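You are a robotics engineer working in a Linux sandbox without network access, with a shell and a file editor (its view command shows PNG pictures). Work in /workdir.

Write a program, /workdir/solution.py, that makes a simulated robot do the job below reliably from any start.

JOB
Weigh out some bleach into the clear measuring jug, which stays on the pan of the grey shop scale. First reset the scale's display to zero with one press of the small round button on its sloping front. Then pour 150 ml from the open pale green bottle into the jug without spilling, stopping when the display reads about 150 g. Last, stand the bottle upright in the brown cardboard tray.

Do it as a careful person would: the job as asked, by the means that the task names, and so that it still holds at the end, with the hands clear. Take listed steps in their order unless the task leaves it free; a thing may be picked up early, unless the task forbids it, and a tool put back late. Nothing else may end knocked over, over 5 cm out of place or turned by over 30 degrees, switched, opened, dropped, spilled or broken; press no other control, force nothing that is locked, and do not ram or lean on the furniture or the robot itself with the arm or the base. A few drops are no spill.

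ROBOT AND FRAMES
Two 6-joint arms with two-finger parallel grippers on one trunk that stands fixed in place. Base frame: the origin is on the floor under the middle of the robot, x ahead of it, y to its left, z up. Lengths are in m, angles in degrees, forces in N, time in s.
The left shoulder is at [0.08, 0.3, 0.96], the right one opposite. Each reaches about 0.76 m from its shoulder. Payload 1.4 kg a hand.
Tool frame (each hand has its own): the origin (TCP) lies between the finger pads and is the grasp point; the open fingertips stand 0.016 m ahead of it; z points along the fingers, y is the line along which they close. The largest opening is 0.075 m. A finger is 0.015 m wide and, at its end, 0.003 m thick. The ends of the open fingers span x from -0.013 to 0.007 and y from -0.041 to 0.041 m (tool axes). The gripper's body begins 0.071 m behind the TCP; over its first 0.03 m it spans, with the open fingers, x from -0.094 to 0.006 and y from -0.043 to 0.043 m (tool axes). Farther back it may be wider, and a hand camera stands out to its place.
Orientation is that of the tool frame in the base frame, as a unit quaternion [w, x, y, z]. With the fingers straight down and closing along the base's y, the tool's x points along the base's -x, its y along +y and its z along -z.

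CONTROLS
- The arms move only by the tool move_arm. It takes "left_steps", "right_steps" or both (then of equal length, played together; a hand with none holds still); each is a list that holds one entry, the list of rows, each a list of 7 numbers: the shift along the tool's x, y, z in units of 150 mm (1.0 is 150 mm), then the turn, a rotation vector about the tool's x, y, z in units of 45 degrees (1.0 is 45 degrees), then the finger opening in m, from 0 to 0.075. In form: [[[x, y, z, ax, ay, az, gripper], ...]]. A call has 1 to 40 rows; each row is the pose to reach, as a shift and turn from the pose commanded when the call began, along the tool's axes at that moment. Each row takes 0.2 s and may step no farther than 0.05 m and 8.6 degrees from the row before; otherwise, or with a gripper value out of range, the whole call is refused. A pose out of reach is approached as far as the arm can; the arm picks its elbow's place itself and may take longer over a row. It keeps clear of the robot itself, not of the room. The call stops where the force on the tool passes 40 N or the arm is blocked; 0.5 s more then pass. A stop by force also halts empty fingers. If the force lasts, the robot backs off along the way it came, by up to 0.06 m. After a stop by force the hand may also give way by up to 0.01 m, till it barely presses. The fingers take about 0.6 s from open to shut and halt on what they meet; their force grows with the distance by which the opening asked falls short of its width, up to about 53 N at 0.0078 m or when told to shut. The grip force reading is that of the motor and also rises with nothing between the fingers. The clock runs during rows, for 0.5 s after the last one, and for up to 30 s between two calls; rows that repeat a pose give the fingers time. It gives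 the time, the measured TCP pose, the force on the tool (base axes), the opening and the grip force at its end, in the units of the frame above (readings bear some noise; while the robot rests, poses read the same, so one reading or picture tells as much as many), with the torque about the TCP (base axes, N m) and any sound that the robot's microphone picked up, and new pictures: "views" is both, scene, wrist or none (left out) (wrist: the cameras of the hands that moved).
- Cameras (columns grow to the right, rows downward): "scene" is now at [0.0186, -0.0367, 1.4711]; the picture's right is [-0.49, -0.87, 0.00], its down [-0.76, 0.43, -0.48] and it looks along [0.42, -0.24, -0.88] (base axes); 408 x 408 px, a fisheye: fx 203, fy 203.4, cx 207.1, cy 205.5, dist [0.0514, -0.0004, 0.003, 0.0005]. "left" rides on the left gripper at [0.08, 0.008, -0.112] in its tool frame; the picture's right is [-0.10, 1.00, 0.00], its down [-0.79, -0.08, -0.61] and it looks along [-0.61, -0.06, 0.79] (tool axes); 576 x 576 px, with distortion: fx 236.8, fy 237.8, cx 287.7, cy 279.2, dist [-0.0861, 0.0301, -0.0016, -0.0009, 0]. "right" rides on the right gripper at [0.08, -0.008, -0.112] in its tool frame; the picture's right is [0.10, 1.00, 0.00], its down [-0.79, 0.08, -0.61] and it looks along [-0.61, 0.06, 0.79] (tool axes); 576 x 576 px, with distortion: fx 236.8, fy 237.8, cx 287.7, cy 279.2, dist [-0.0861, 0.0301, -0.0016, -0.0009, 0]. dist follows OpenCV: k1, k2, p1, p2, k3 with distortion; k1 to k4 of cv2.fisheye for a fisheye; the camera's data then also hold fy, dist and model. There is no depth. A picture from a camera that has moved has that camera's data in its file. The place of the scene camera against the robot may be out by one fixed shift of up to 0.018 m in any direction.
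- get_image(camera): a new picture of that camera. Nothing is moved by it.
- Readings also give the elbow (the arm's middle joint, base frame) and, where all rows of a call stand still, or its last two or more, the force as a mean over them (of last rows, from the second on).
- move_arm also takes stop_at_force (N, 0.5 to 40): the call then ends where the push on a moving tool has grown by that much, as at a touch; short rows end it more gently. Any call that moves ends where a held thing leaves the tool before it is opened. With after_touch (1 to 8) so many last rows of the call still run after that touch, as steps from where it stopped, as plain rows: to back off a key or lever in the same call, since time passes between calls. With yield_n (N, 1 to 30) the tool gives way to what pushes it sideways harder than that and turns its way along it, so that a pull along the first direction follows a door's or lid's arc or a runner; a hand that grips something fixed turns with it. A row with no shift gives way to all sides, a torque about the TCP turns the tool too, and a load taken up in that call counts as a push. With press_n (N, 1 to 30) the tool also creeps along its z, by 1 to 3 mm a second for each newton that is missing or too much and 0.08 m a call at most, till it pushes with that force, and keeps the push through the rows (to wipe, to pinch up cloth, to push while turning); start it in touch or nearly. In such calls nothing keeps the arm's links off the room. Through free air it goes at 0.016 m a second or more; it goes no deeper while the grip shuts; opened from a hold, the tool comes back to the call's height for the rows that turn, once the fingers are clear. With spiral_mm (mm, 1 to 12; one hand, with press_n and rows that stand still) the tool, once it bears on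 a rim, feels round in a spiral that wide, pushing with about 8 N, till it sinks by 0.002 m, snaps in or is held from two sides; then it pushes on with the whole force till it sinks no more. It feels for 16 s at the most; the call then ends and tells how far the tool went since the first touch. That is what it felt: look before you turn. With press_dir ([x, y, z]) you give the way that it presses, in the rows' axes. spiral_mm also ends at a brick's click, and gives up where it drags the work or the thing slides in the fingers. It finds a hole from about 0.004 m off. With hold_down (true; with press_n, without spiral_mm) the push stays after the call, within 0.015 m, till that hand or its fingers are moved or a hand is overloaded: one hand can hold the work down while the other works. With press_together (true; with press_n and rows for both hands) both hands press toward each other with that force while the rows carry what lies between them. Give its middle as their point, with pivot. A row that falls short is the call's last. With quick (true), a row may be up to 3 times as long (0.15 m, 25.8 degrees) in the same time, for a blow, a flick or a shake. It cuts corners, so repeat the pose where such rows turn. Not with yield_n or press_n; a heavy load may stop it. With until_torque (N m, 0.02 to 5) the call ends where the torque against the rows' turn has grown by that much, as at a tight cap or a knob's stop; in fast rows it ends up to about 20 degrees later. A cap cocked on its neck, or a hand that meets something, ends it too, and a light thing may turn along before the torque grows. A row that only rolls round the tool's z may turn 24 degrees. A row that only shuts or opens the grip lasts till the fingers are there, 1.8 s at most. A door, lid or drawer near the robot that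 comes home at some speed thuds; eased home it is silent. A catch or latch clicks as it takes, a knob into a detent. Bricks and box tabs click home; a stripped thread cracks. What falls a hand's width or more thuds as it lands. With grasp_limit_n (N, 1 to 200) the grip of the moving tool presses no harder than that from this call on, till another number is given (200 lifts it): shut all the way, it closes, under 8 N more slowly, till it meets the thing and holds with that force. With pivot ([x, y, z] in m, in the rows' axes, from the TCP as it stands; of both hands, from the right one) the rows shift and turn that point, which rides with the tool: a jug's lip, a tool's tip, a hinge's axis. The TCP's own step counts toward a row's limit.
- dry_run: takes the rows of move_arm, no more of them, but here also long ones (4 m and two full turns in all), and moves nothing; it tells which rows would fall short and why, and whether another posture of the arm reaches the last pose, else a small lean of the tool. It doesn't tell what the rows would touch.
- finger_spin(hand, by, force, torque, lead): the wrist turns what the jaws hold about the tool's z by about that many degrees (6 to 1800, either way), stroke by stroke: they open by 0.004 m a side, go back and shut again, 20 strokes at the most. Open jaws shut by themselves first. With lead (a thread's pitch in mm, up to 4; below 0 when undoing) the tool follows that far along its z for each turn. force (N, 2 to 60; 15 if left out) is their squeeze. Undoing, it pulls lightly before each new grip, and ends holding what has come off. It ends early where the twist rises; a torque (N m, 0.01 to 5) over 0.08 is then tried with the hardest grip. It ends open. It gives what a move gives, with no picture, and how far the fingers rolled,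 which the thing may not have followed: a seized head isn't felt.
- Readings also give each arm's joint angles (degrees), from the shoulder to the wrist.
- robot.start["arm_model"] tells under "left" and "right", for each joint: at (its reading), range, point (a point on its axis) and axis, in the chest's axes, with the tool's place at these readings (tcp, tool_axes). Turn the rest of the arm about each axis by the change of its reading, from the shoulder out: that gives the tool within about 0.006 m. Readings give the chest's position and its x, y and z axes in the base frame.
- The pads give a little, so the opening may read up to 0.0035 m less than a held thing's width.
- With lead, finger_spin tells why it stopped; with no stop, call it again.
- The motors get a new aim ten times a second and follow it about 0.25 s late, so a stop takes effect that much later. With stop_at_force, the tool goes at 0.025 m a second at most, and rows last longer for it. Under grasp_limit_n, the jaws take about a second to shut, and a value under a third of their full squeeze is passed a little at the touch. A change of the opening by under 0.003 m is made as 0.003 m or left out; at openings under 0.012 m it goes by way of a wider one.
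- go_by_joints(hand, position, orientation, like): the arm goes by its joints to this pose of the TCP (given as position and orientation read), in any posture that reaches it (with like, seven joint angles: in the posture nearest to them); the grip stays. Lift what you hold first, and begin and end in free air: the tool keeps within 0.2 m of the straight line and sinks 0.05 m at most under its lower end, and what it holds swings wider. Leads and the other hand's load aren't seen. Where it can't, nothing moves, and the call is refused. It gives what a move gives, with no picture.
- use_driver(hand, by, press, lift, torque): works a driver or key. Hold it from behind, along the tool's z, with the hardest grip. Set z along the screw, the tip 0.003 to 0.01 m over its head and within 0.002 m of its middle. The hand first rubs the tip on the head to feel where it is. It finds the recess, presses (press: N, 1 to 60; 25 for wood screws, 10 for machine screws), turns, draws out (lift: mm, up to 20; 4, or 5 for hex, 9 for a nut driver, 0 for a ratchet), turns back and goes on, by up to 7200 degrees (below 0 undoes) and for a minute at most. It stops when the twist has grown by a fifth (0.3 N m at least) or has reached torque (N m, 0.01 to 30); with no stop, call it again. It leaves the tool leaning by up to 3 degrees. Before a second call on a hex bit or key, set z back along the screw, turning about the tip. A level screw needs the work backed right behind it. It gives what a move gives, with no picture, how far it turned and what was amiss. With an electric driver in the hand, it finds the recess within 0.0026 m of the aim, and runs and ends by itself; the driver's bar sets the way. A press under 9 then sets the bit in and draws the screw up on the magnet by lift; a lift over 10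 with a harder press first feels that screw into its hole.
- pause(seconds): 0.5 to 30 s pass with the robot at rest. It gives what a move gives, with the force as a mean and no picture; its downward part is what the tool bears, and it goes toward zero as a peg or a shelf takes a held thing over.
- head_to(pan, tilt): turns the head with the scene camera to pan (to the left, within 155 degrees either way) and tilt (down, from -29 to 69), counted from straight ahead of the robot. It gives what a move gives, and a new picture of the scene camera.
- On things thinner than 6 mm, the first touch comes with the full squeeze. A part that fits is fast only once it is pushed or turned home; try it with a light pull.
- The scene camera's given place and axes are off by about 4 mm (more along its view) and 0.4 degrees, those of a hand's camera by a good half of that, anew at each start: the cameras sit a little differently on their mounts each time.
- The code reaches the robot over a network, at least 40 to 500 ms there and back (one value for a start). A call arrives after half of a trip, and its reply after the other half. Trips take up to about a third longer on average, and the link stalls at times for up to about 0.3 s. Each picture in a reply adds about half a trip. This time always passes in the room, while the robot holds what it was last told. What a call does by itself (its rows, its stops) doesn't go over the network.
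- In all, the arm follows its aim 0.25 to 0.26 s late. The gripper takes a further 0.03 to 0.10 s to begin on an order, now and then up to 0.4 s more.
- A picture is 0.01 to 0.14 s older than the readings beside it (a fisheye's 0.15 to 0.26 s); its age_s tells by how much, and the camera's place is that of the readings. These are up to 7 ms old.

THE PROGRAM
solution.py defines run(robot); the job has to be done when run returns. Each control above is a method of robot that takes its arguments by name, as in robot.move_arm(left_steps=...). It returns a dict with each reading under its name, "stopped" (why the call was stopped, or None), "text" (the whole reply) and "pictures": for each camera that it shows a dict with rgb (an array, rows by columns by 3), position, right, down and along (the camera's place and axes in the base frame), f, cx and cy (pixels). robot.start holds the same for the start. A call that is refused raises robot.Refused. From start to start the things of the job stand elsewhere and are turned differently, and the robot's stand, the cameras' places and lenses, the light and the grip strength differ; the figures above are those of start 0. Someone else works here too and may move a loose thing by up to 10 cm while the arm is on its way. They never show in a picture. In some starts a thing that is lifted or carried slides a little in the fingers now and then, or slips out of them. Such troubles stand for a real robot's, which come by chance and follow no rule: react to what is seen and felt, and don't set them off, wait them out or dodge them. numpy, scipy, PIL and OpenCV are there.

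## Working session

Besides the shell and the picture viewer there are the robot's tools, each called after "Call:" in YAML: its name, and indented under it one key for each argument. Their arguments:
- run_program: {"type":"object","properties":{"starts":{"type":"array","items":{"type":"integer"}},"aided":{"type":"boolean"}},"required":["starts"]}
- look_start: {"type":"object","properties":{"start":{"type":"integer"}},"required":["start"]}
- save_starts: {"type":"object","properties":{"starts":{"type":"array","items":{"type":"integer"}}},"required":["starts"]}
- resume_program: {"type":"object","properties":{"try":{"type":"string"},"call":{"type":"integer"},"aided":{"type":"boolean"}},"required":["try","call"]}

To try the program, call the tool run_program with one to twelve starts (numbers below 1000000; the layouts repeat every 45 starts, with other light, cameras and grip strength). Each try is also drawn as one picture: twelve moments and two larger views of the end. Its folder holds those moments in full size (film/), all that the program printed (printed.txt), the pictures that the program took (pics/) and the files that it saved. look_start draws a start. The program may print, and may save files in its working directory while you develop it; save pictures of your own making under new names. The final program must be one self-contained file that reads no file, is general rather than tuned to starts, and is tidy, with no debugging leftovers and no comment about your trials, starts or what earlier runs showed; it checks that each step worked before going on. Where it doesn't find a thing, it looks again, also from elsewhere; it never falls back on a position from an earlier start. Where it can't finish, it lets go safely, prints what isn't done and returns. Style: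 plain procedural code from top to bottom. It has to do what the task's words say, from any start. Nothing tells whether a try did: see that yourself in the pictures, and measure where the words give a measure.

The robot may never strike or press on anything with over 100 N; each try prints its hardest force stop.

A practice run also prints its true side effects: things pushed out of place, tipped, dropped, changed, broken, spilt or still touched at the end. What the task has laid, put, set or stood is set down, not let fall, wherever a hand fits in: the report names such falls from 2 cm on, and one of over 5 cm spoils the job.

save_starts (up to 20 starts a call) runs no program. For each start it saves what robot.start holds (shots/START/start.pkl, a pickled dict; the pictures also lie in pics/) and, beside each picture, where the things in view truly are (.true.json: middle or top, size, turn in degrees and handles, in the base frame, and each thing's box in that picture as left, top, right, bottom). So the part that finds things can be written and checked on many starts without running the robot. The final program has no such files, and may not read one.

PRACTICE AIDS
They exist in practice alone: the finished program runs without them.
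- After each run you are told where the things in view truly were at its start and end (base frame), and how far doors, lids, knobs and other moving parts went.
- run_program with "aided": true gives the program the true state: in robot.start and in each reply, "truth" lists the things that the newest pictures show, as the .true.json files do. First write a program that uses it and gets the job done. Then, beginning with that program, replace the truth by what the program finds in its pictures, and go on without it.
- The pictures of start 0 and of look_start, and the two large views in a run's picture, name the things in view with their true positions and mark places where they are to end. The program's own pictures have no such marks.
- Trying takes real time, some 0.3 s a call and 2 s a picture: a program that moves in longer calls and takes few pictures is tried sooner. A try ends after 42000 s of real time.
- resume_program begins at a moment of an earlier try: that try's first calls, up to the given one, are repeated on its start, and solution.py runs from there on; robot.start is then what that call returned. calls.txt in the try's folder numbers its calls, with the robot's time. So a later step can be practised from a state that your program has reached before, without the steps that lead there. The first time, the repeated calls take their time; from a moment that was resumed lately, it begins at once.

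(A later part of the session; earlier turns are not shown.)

View /workdir/tmp/a.png

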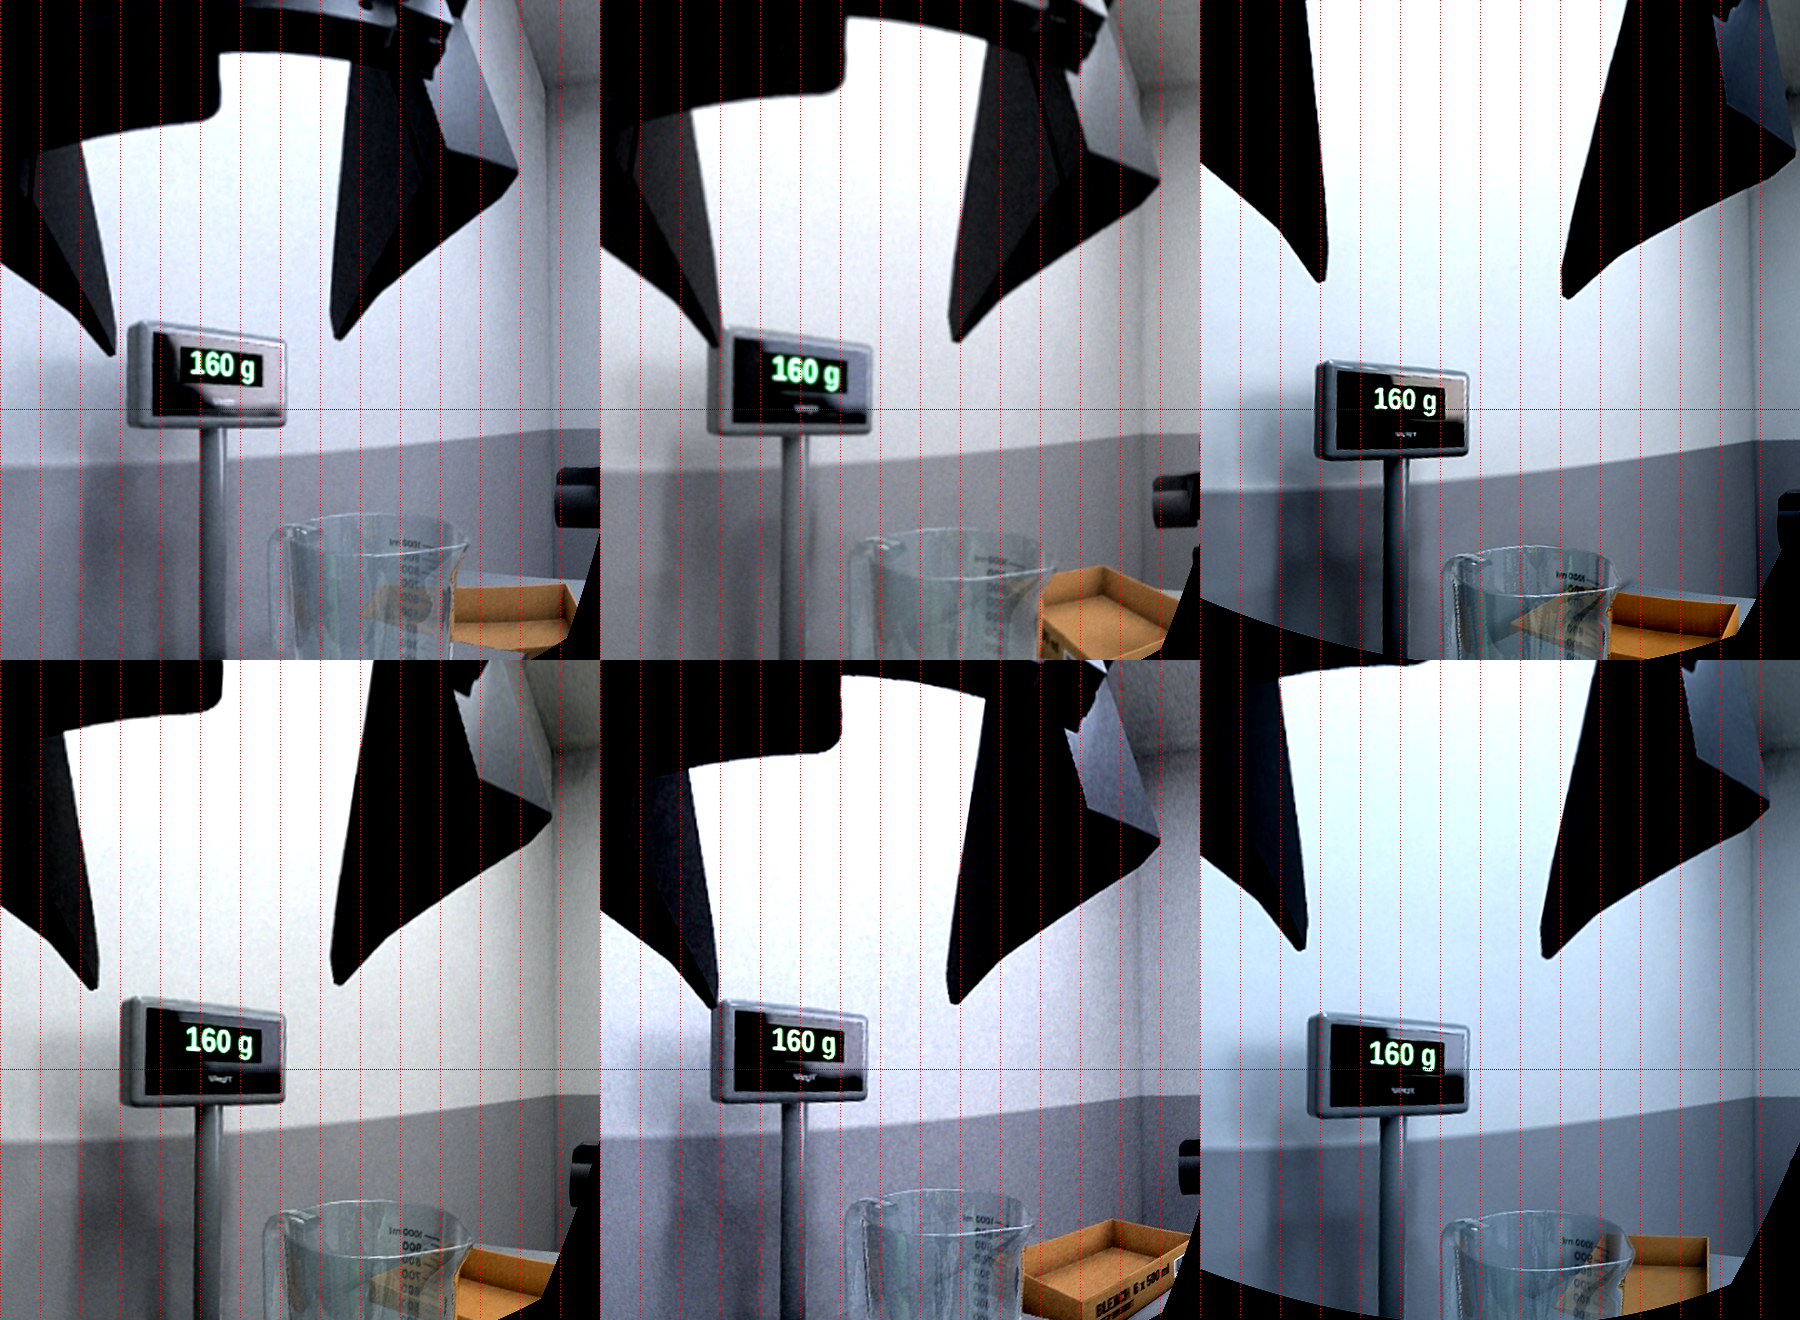

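```bash
cd /workdir && ls . src dev tmp runs | head -150
```

```text
.:
build.py
dev
pics
runs
shots
solution.py
src
start0
tmp

dev:
base.py
cam.py
devtools.py
digs.py
glyphs.py
ik.py
kin.py
labels.py
lib.py
lib0.py
mont.py
motion.py
scene.py
testread.py

runs:
002_start1
005_start2
006_start2
007_start2
008_start2
009_start2
010_start2
011_start2
011_start20
011_start33
012_start0
012_start1
012_start10
012_start14
012_start17
012_start18
012_start21
012_start3
012_start32
012_start34
012_start5
012_start8

src:
a_head.py
b_pictures.py
c_things.py
d_display.py
e_motion.py
f_steps.py
z_run.py

tmp:
a.png
b.png
m0.png
m1.png
m2.png
m3.png
sheet.npy
t1.py
t10.py
t11.py
t12.py
t13.py
t14.py
t15.py
t16.py
t17.py
t18.py
t19.py
t2.py
t3.py
t4.py
t5.py
t6.py
t7.py
t8.py
t9.py
z_run_011.py
```

```bash
cd /workdir && cat src/a_head.py src/b_pictures.py
```

```text
"""Zero the shop scale, weigh 150 g of bleach into the jug and stand the bottle in the tray.

The right hand presses the button, pours and puts the bottle away. The left hand brings the bottle within
the right hand's reach, and then holds its camera where it sees the display, the jug and the bottle.
"""
import cv2
import numpy as np
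from scipy.ndimage import map_coordinates
from scipy.optimize import least_squares
from scipy.spatial.transform import Rotation

AHEAD, LEFT, UP = np.eye(3)

# The bottle: heights above its foot, and its radius at these heights.
BOTTLE_H = np.array([0, 4, 10, 18, 80, 88, 95, 100, 105, 111, 117, 123, 130, 140, 150,
                     158, 165, 172, 178, 184, 186, 201]) / 1000
BOTTLE_R = np.array([27, 30.5, 33, 34.5, 34.8, 34.6, 33.6, 31.9, 29.7, 28, 29.2, 31.4, 33.1, 33.7, 32.9,
                     31.2, 28.3, 24, 19, 13, 12, 11.8]) / 1000
WAIST, MOUTH, LABEL = 0.111, 0.201, (0.0225, 0.0795)

# The scale's parts, from the point on the counter under its middle.
COUNTER = 0.82
DIGITS = np.array([0.13, 0.0, 0.384])
PAN = np.array([[0.138, 0.158, 0.102], [-0.093, 0.158, 0.102], [-0.093, -0.158, 0.102], [0.138, -0.158, 0.102]])
BUTTON, BUTTON_SLOPE, BUTTON_RADIUS = np.array([-0.144, -0.06, 0.066]), 30.7, 0.009
JUG_RIM, JUG_RADIUS, JUG_SPOUT = np.array([-0.025, 0.0, 0.25]), 0.058, np.radians(40)
JUG_HEIGHT, JUG_FOOT, JUG_TAPER = 0.145, 0.05, 0.06
TRAY_HALF, TRAY_HEIGHT, MAP_STEP = np.array([0.15, 0.10]), 0.06, 0.005

# The weights that the display can show, and the shapes of its digits and of its " g".
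WEIGHTS = np.arange(0, 300, 5)
GLYPHS = [
    " . ....       .+++    .#####..  .+###+.      .++....+.....  .  .++#+...+####++++  .+####.  .+++.                    ",
    "  .#####+.  .+###+.  ..++##++.  .++++++.    .++#+. .+#######  .+####+...+###+++#..+++++++..#####+...                ",
    " .+#+++#+. .+#++++.  +++...+##..##+.++#+.   .++#++ .##++++++. +#+..###...+++++##+.++. .+++##+..##...                ",
    " .++. .+++  ....#+.  .+++..+##..++.  +##.  .+++++...#+       .+#.   ..      .++++.##.  .+##+.  +#+          ...  .  ",
    " +#+. .++#     +#+.       ..++       +#+  .++++++. .++..     .#+. ..        .++...+#+..+++##.  .##.       .+#######+",
    ".+#+. .++#    .+#+.      .++++.   ++++..  +++.+#+...######+  .#++###+.     .++.   .++##+..##.  .+#..     .+##++++#+.",
    " +#+. .+++    .+++.     .+##+.   .###+.  .++. .++...#######. .##+++##+   ..+#+. . .++##+..+##+++##. .    .+#+   +#..",
    " +++. .+#+    .+#+.   ..+##+.     .+++++.+++. .++.. ..  .+##..#+.  .##   .+++. ...++...+++.+###++#. .    .+#+   +#+.",
    " +++. .+#+     +#+   ..+++.    ..    .##++##+++++#       .+# .##.  .##   .+++. ...++.  .+#  .. .+#. .    .+#+.  +#+.",
    " .++.  +#+     .+.   .+++.     +#+    +#..+++++++# ..    .+#  +#+  .+#   .+++.  ..++.   +#..   .#+. .    .+++   +#+.",
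    " .+#+..+#.  ++++#++#..+++++.+#..###+++##     .+++# +##+..++#...##..+##. .+#++.   .+#+++++####..+#+ ..    .+#+.  +#+.",
    "  .#####+.  ########.+########. +######+..    .+++ .######++...+#####....+##+.   .+######+.+####+.        +#######+.",
    "   .+##+.    ......#  ...++.+#.  ...+... .    ...    .++++.     .+++.     ...      ..+++....+#++.  .       .+#+++#++",
    "                                                                                                                 #++",
    "                                                                                                         .+##.  +#+.",
    "                                                                                                          .#######+.",
    "                                                                                                            .++++.  ",
]

# The robot: each arm's upright axis and resting pose, and places in the tool frame.
ARM_BASE = {"left": np.array([0.06, 0.3, 0.0]), "right": np.array([0.06, -0.3, 0.0])}
REST = {"left": ([0.33, 0.45, 1.08], 30, 35), "right": ([0.36, -0.2, 1.06], 18, 35)}
FINGERTIP, ROLL_AXIS = np.array([-0.002, 0.0, 0.016]), np.array([-0.044, 0.0, 0.0])
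OPEN, GRASP_PITCH = 0.075, 15

# Per hand: the commanded pose, the commanded opening, and the shift and turn that make up for the soft joints.
aim, opening, allowance = {}, {}, {}


# Geometry

def unit(v):
    return v / np.linalg.norm(v, axis=-1, keepdims=True)


def across(axis):
    """Two unit vectors square to the axis and to each other."""
    first = unit(np.cross(axis, np.eye(3)[np.argmin(np.abs(axis))]))
    return first, np.cross(axis, first)


def turn(degrees):
    """The matrix of a rotation vector."""
    return Rotation.from_rotvec(degrees, degrees=True).as_matrix()


def turn_of(matrix):
    """The rotation vector of a matrix."""
    return Rotation.from_matrix(matrix).as_rotvec(degrees=True)


def tool_axes(azimuth, pitch, roll=0.0):
    """Tool axes for fingers that point toward the azimuth and by pitch below the level."""
    return Rotation.from_euler("ZYZ", [azimuth, 90 + pitch, roll], degrees=True).as_matrix()


def bearing(hand, point):
    """Azimuth and level distance of a point from an arm's upright axis."""
    x, y, _ = point - ARM_BASE[hand]
    return np.degrees(np.arctan2(y, x)), np.hypot(x, y)


def grid(*spans):
    return np.stack(np.meshgrid(*spans, indexing="ij"), -1).reshape(-1, len(spans))


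def border(corners, count):
    """Points along a level outline whose corners run anticlockwise, with its outward normals."""
    sides = np.roll(corners, -1, axis=0) - corners
    parts = np.linspace(0.06, 0.94, count)[:, None]
    return (corners[:, None] + parts * sides[:, None]).reshape(-1, 3), np.repeat(unit(np.cross(sides, UP)), count, 0)


def circle(radius, angles):
    """Points on a level circle, with its outward normals."""
    outward = np.c_[np.cos(angles), np.sin(angles), np.zeros(len(angles))]
    return radius * outward, outward


def silhouette(eye, heights, radii, slopes):
    """Points and outward normals where the sides of an upright turned shape are seen edge on."""
    spread = np.arccos(np.clip((radii - slopes * (heights - eye[2])) / np.hypot(*eye[:2]), -1, 1))
    heights, radii, slopes = (np.tile(v, 2)[:, None] for v in (heights, radii, slopes))
    points, outward = circle(radii, np.arctan2(eye[1], eye[0]) + np.r_[spread, -spread])
    return points + heights * UP, unit(outward - slopes * UP)


# Pictures

def camera_axes(pic):
    return np.array([pic["right"], pic["down"], pic["along"]], float)


def project(pic, points):
    x, y, z = np.moveaxis((points - np.asarray(pic["position"])) @ camera_axes(pic).T, -1, 0)
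    k = pic["dist"]
    if pic["model"] == "fisheye":
        r = np.maximum(np.hypot(x, y), 1e-9)
        angle = np.arctan2(r, z)
        gain = angle * np.polyval([k[3], k[2], k[1], k[0], 1], angle * angle) / r
        u, v = x * gain, y * gain
    else:
        a, b = x / np.maximum(z, 1e-3), y / np.maximum(z, 1e-3)
        r2 = a * a + b * b
        gain = np.polyval([k[4], k[1], k[0], 1], r2)
        u = a * gain + 2 * k[2] * a * b + k[3] * (r2 + 2 * a * a)
        v = b * gain + k[2] * (r2 + 2 * b * b) + 2 * k[3] * a * b
    return np.stack([pic["cx"] + pic["f"] * u, pic["cy"] + pic["fy"] * v], -1) - 0.5


def ray(pic, pixel):
    matrix = np.array([[pic["f"], 0, pic["cx"]], [0, pic["fy"], pic["cy"]], [0, 0, 1]])
    undistort = cv2.fisheye.undistortPoints if pic["model"] == "fisheye" else cv2.undistortPoints
    flat = undistort(np.reshape(pixel, (1, 1, 2)) + 0.5, matrix, np.array(pic["dist"], float))
    return unit(np.append(flat, 1) @ camera_axes(pic))


def sample(image, pixels):
    return map_coordinates(image, [pixels[..., 1], pixels[..., 0]], order=1, mode="nearest")


def balanced(pic, blur=0.6):
    """The picture with its colour cast taken out, so that the room is grey."""
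    rgb = cv2.GaussianBlur(pic["rgb"].astype(np.float32), (0, 0), blur)
    lit = rgb[::4, ::4][rgb[::4, ::4].mean(2) > 35]
    return rgb / np.median(lit / lit.mean(1, keepdims=True), axis=0)


def greenness(pic, blur=0.6):
    rgb = balanced(pic, blur)
    return (rgb[..., 1] - 0.5 * (rgb[..., 0] + rgb[..., 2])) / (rgb.mean(2) + 20)


def brownness(pic):
    rgb = balanced(pic)
    return np.clip(((rgb[..., 0] - rgb[..., 2]) / (rgb.mean(2) + 20) - 0.15) / 0.2, 0, 1)


def darkness(pic, blur=0.6):
    return -np.log(cv2.GaussianBlur(pic["rgb"].astype(np.float32).mean(2), (0, 0), blur) + 15)


def edge_drops(pic, image, points, normals, band):
    """How much the image falls from band pixels inside of a model's edge to band pixels outside of it."""
    pixels = project(pic, points)
    outward = band * edge_normals(pic, points, normals)
    return sample(image, pixels - outward) - sample(image, pixels + outward)


def edge_normals(pic, points, normals):
    return unit(project(pic, points + 0.001 * normals) - project(pic, points))


def best_shift(pic, image, contrast, points, normals, shifts, step):
    """The shift that lays an outline best on the edges of a bright patch of the image, and how well, from 0 to 1."""
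    band = max(1.0, step * pic["f"] / np.linalg.norm(points.mean(0) - pic["position"]))
    soft = cv2.GaussianBlur(image, (0, 0), 0.4 * band)
    score = np.tanh(edge_drops(pic, soft, points + shifts[:, None], normals, band) / contrast).mean(1)
    return shifts[np.argmax(score)], score.max()


def fit_shape(pic, image, contrast, shape, origin, axes, search, step, lean):
    """Fit a shape that is brighter in the image than its surroundings, up to search metres from a guess.

    shape(eye) gives its edge points and their outward normals in its own frame. lean is how far, in degrees, it
    is likely to be turned from the guess. Gives its origin, its axes and the share of its edges that were seen.
    """
    eye = np.asarray(pic["position"])

    def edges_at(change):
        place, turned = origin + change[:3], turn(change[3:]) @ axes
        points, normals = shape((eye - place) @ turned)
        return place + points @ turned.T, normals @ turned.T

    span, sight = np.arange(-search, search + 1e-6, step), unit(origin - eye)
    shifts = grid(np.linspace(-search, search, 9), span, span) @ np.array([sight, *across(sight)])
    change = np.r_[best_shift(pic, image, 2 * contrast, *edges_at(np.zeros(6)), shifts, step)[0], 0, 0, 0]
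    pixel = np.linalg.norm(origin + change[:3] - eye) / pic["f"]
    ruler = np.linspace(-1, 1, 33)
    for reach in np.maximum(np.array([3, 2, 1.25, 0.75]) * step / pixel, 2.0):
        points, normals = edges_at(change)
        outward = edge_normals(pic, points, normals)[:, None]
        lines = project(pic, points)[:, None] + reach * ruler[:, None] * outward
        drop = sample(image, lines - 1.5 * outward) - sample(image, lines + 1.5 * outward)
        best = np.argmax(drop * (1 - 0.25 * ruler ** 2), axis=1)[:, None]
        peak = np.take_along_axis(drop, best, 1)
        weight = np.clip(drop - 0.7 * peak, 1e-9, None) * (reach * np.abs(ruler - ruler[best]) < 2.5)
        found = (lines * weight[..., None]).sum(1) / weight.sum(1, keepdims=True)
        seen = (peak[:, 0] > contrast) & np.all((found > 2) & (found < len(image) - 3), axis=1)

        def misfit(change):
            gaps = ((project(pic, edges_at(change)[0]) - found) * outward[:, 0]).sum(1)
            return np.r_[gaps * seen, change[:3] / 0.1, change[3:] / lean]

        fit = least_squares(misfit, change, loss="cauchy", f_scale=max(0.7, reach / 4),
                            x_scale=[0.01] * 3 + [5] * 3, max_nfev=12)
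        change = fit.x
    share = np.mean(seen & (np.abs(fit.fun[:-6]) < 0.6 + 0.0007 / pixel))
    return origin + change[:3], turn(change[3:]) @ axes, share
```

```bash
cd /workdir && cat src/c_things.py
```

```text
# The things of the job

def find_digits(pic):
    """The pixel in the middle of the display's glowing green digits, or None."""
    rgb = balanced(pic, 1.0)
    glow = (rgb[..., 1] - np.maximum(rgb[..., 0], rgb[..., 2])) * (cv2.erode(rgb[..., 1], np.ones((15, 15))) < 45)
    glow *= greenness(pic, 2.0) > 0.24
    pooled = cv2.GaussianBlur(glow, (0, 0), 5)
    if pooled.max() < 4:
        return None
    _, labels = cv2.connectedComponents((pooled > 0.25 * pooled.max()).astype(np.uint8))
    rows, columns = np.nonzero(labels == labels.flat[np.argmax(pooled)])
    return np.average(np.c_[columns, rows], axis=0, weights=np.clip(glow[rows, columns], 1e-3, None))


def find_scale(pic):
    """The point on the counter under the scale's middle, from its digits and its pan's edges, or None."""
    digits = find_digits(pic)
    if digits is None:
        return None
    places = pic["position"] + np.arange(0.55, 1.15, 0.003)[:, None] * ray(pic, digits) - DIGITS
    places = places[np.abs(places[:, 2] - COUNTER) < 0.04]
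    if not len(places):
        return None
    places = (places[:, None] + grid([0.0], np.linspace(-0.006, 0.006, 5), [-0.003, 0, 0.003])).reshape(-1, 3)
    points, normals = border(PAN, 14)
    drops = edge_drops(pic, darkness(pic, 0.7), places[:, None] + points, normals, 1.0)
    score = np.abs(np.tanh(drops / 0.15).reshape(len(places), 4, -1).mean(2)) @ [1, 2, 1, 1] / 5
    note("scale", places[np.argmax(score)], score.max())  #dev
    return places[np.argmax(score)] if score.max() > 0.5 else None


def find_button(pic, guess, search):
    """The middle of the dark round button, or None."""
    rim = circle(BUTTON_RADIUS, np.radians(np.arange(0, 360, 15)))
    middle, _, share = fit_shape(pic, darkness(pic), 0.12, lambda eye: rim, guess, turn(-BUTTON_SLOPE * LEFT),
                                 search, 0.0012, 1.0)
    note("button", middle, round(share, 2))  #dev
    return middle if share > 0.65 else None


def bottle_edges(eye):
    """The borders of the bottle's green parts, measured from its waist."""
    heights = np.r_[0.008, 0.013, 0.018, np.arange(0.085, 0.182, 0.004), 0.191, 0.196]
    below, radii, above = (np.interp(heights + off, BOTTLE_H, BOTTLE_R) for off in (-0.002, 0, 0.002))
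    parts = [silhouette(eye, heights - WAIST, radii, (above - below) / 0.004)]
    level = eye[2] + WAIST
    for height, radius, far, sign in ((MOUTH, 0.0112, level > MOUTH, 1), (0.001, 0.0285, level < 0, -1),
                                      (LABEL[0], 0.0348, False, 1), (LABEL[1], 0.0348, False, -1)):
        ring = circle(radius, np.arctan2(eye[1], eye[0]) + np.pi * far + np.linspace(-0.9, 0.9, 7))[0]
        parts.append((ring + (height - WAIST) * UP, np.tile(sign * UP, (7, 1))))
    return np.vstack([part[0] for part in parts]), np.vstack([part[1] for part in parts])


def fit_bottle(pic, waist, axes, search=0.04, lean=5.0):
    """The bottle's waist and axes in a hand camera's picture, and the share of its outline that was seen."""
    return fit_shape(pic, np.clip(greenness(pic), 0, 0.14), 0.045, bottle_edges, waist, axes, search, 0.004, lean)


def counter_map(scale, step):
    """Points on the counter's top, in rows along x and columns along y."""
    xs, ys = np.arange(-0.26, 0.34, step), np.arange(-0.8, 0.5, step)
    return scale + grid(xs, ys, [0.0]).reshape(len(xs), len(ys), 3)


def find_standing_bottle(pic, scale):
    """The waist of the bottle that stands on the counter in a scene picture, or None."""
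    green = np.clip(greenness(pic), 0, 0.14)
    feet = counter_map(scale, 0.01).reshape(-1, 3)
    weights = {0.03: -2, 0.1: 1, 0.12: 1, 0.14: 1, 0.16: 1, 0.18: 1, 0.195: 1, 0.25: -3}
    score = sum(weight * sample(green, project(pic, feet + height * UP)) for height, weight in weights.items())
    score[np.linalg.norm(project(pic, feet + 0.15 * UP) - project(pic, scale + DIGITS), axis=1) < 25] = 0
    waist = feet[np.argmax(score)] + WAIST * UP
    points, normals = bottle_edges(pic["position"] - waist)
    span = np.arange(-0.05, 0.051, 0.002)
    shift, match = best_shift(pic, green, 0.09, waist + points, normals, grid(span, span, [0.0]), 0.005)
    note("bottle in scene", waist + shift, round(match, 2))  #dev
    return waist + shift if match > 0.35 else None


def tray_cover(pic, scale):
    """The counter's map, and how far each of its points looks covered by the brown tray, from 0 to 1."""
    ground, brown = counter_map(scale, MAP_STEP), brownness(pic)
    return ground, np.minimum(*(sample(brown, project(pic, ground + height * UP)) for height in (0, TRAY_HEIGHT)))


def beyond(tray, points):
    """How far points lie outside of the tray's walls; below zero inside."""
    middle, axes = tray
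    return (np.abs(((points - middle) @ axes)[..., :2]) - TRAY_HALF).max(-1)


def find_tray(pic, scale):
    """The tray's middle on the counter and its axes, the first along its length, or None."""
    ground, covered = tray_cover(pic, scale)
    span = np.arange(-42, 43) * MAP_STEP
    best, tray = 0.6, None
    for azimuth in range(0, 180, 3):
        axes = turn(azimuth * UP)
        outside = beyond((0, axes), grid(span, span, [0.0])).reshape(len(span), -1)
        inside = np.clip(0.5 - outside / MAP_STEP, 0, 1)
        kernel = (inside - (1 - inside) * (outside < 0.03)) / inside.sum()
        score = cv2.filter2D(covered, -1, kernel, borderType=cv2.BORDER_CONSTANT)
        if score.max() > best:
            best, tray = score.max(), (ground.reshape(-1, 3)[np.argmax(score)], axes)
    note("tray", tray and (tray[0], round(turn_of(tray[1])[2])), round(float(best), 2))  #dev
    return tray


def tray_has_moved(pic, scale, tray):
    """Whether brown shows beside the tray's known place. This holds up where the arm hides much of the tray."""
    ground, covered = tray_cover(pic, scale)
    outside = beyond(tray, ground)
    note("stray cm2", round(float(covered[(outside > 0.012) & (outside < 0.11)].sum() * MAP_STEP ** 2 * 1e4), 1))  #dev
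    return covered[(outside > 0.012) & (outside < 0.11)].sum() * MAP_STEP ** 2 > 0.001


def find_jug(pic, scale):
    """The middle of the jug's rim, from the dark shape of its body against the pan in a scene picture, or None."""
    foot = scale + JUG_RIM - JUG_HEIGHT * UP
    eye, heights = pic["position"] - foot, np.linspace(0.005, 0.07, 10)
    sides = silhouette(eye, heights, JUG_FOOT + JUG_TAPER * heights, np.full(len(heights), JUG_TAPER))
    front = circle(JUG_FOOT, np.arctan2(eye[1], eye[0]) + np.linspace(-1.2, 1.2, 14))
    points, normals = (np.vstack(part) for part in zip(sides, front))
    shifts = grid(np.arange(-0.03, 0.12, 0.002), np.arange(-0.12, 0.121, 0.002), [0.0])
    shift, match = best_shift(pic, darkness(pic), 0.08, foot + points, normals, shifts, 0.006)
    note("jug", shift, round(float(match), 2))  #dev
    return scale + JUG_RIM + shift if match > 0.45 else None


def aimed(pic, point, pixel, lift=0.0, roll=0.0):
    """The picture with its camera's pose set right, so that a known point falls on its pixel."""
    position = pic["position"] + lift * UP
    sight = unit(point - position)
    axes = camera_axes(pic) @ (turn(roll * sight) @ turn(np.degrees(np.cross(ray(pic, pixel), sight)))).T
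    return {**pic, "position": position, "right": axes[0], "down": axes[1], "along": axes[2]}


def true_camera(pic, scale, rim):
    """The pose of a hand's camera, from the digits and the thin bright line of the jug's rim, or None."""
    digits, dark = find_digits(pic), darkness(pic, 0.8)
    if digits is None:
        return None
    glint = np.pad(np.tanh((cv2.blur(dark, (1, 7)) - dark) / 0.025)[1:-1, 1:-1], 1)
    step, half, span = 0.0015, 55, np.arange(-100, 101)
    level = rim + grid(step * span, step * span, [0.0]).reshape(len(span), -1, 3)
    angles = np.radians(np.arange(360))
    lip, outward = circle(JUG_RADIUS / np.cos(np.maximum(JUG_SPOUT - np.abs(angles - np.pi), 0))[:, None], angles)
    kernel = np.zeros((2 * half + 1, 2 * half + 1), np.float32)
    rows, columns = (lip[:, :2] / step + half).round().astype(int).T
    np.add.at(kernel, (rows, columns), np.abs(outward @ unit(rim - pic["position"])))
    inner, best, found = np.s_[half:-half, half:-half], 0.36, None
    for lift, roll in grid(np.arange(-0.03, 0.051, 0.003), np.arange(-6, 6.1, 1.5)):
        camera = aimed(pic, scale + DIGITS, digits, lift, roll)
        score = cv2.filter2D(sample(glint, project(camera, level)), -1, kernel / kernel.sum())[inner]
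        if score.max() > best:
            camera["position"] = camera["position"] + rim - level[inner].reshape(-1, 3)[np.argmax(score)]
            best, found = score.max(), {key: value for key, value in camera.items() if key != "rgb"}
    note("camera", found and found["position"] - pic["position"], round(float(best), 2))  #dev
    return found


def find_mouth(side_pic, scene_pic, guess, axes):
    """The middle of the held bottle's mouth, or None.

    It lies on the ray to the dark hole in the side picture, where the green neck ends in the scene picture.
    """
    sight = unit(guess - side_pic["position"])
    plane, rough, fine = np.array(across(sight)), np.arange(-0.06, 0.061, 0.003), np.arange(-0.02, 0.021, 0.001)
    waist = guess - (MOUTH - WAIST) * axes[:, 2]
    points, normals = (part @ axes.T for part in bottle_edges((side_pic["position"] - waist) @ axes))
    green = np.clip(greenness(side_pic), 0, 0.14)
    shift, body = best_shift(side_pic, green, 0.09, waist + points, normals, grid(rough, rough) @ plane, 0.005)
    points, normals = (part @ axes.T for part in circle(0.009, np.radians(np.arange(0, 360, 15))))
    mouth = guess + shift
    shift, hole = best_shift(side_pic, darkness(side_pic), 0.5, mouth + points, normals, grid(fine, fine) @ plane, 0.002)
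    note("mouth", mouth + shift - guess, round(float(body), 2), round(float(hole), 2))  #dev
    if body < 0.25 or hole < 0.45:
        return None
    mouth = mouth + shift
    sight = unit(mouth - side_pic["position"])
    points, normals = circle(0.013, np.radians(np.arange(-20, 201, 10)))
    facing = np.array([UP, LEFT, AHEAD])
    shifts = grid(np.arange(-0.05, 0.051, 0.002), fine[8:-8:2]) @ np.array([sight, UP])
    green = np.clip(greenness(scene_pic), 0, 0.14)
    shift, neck = best_shift(scene_pic, green, 0.09, mouth + points @ facing, normals @ facing, shifts, 0.005)
    note("neck", shift, round(float(neck), 2))  #dev
    return mouth + shift * [1, 1, 0] if neck > 0.4 else mouth
```

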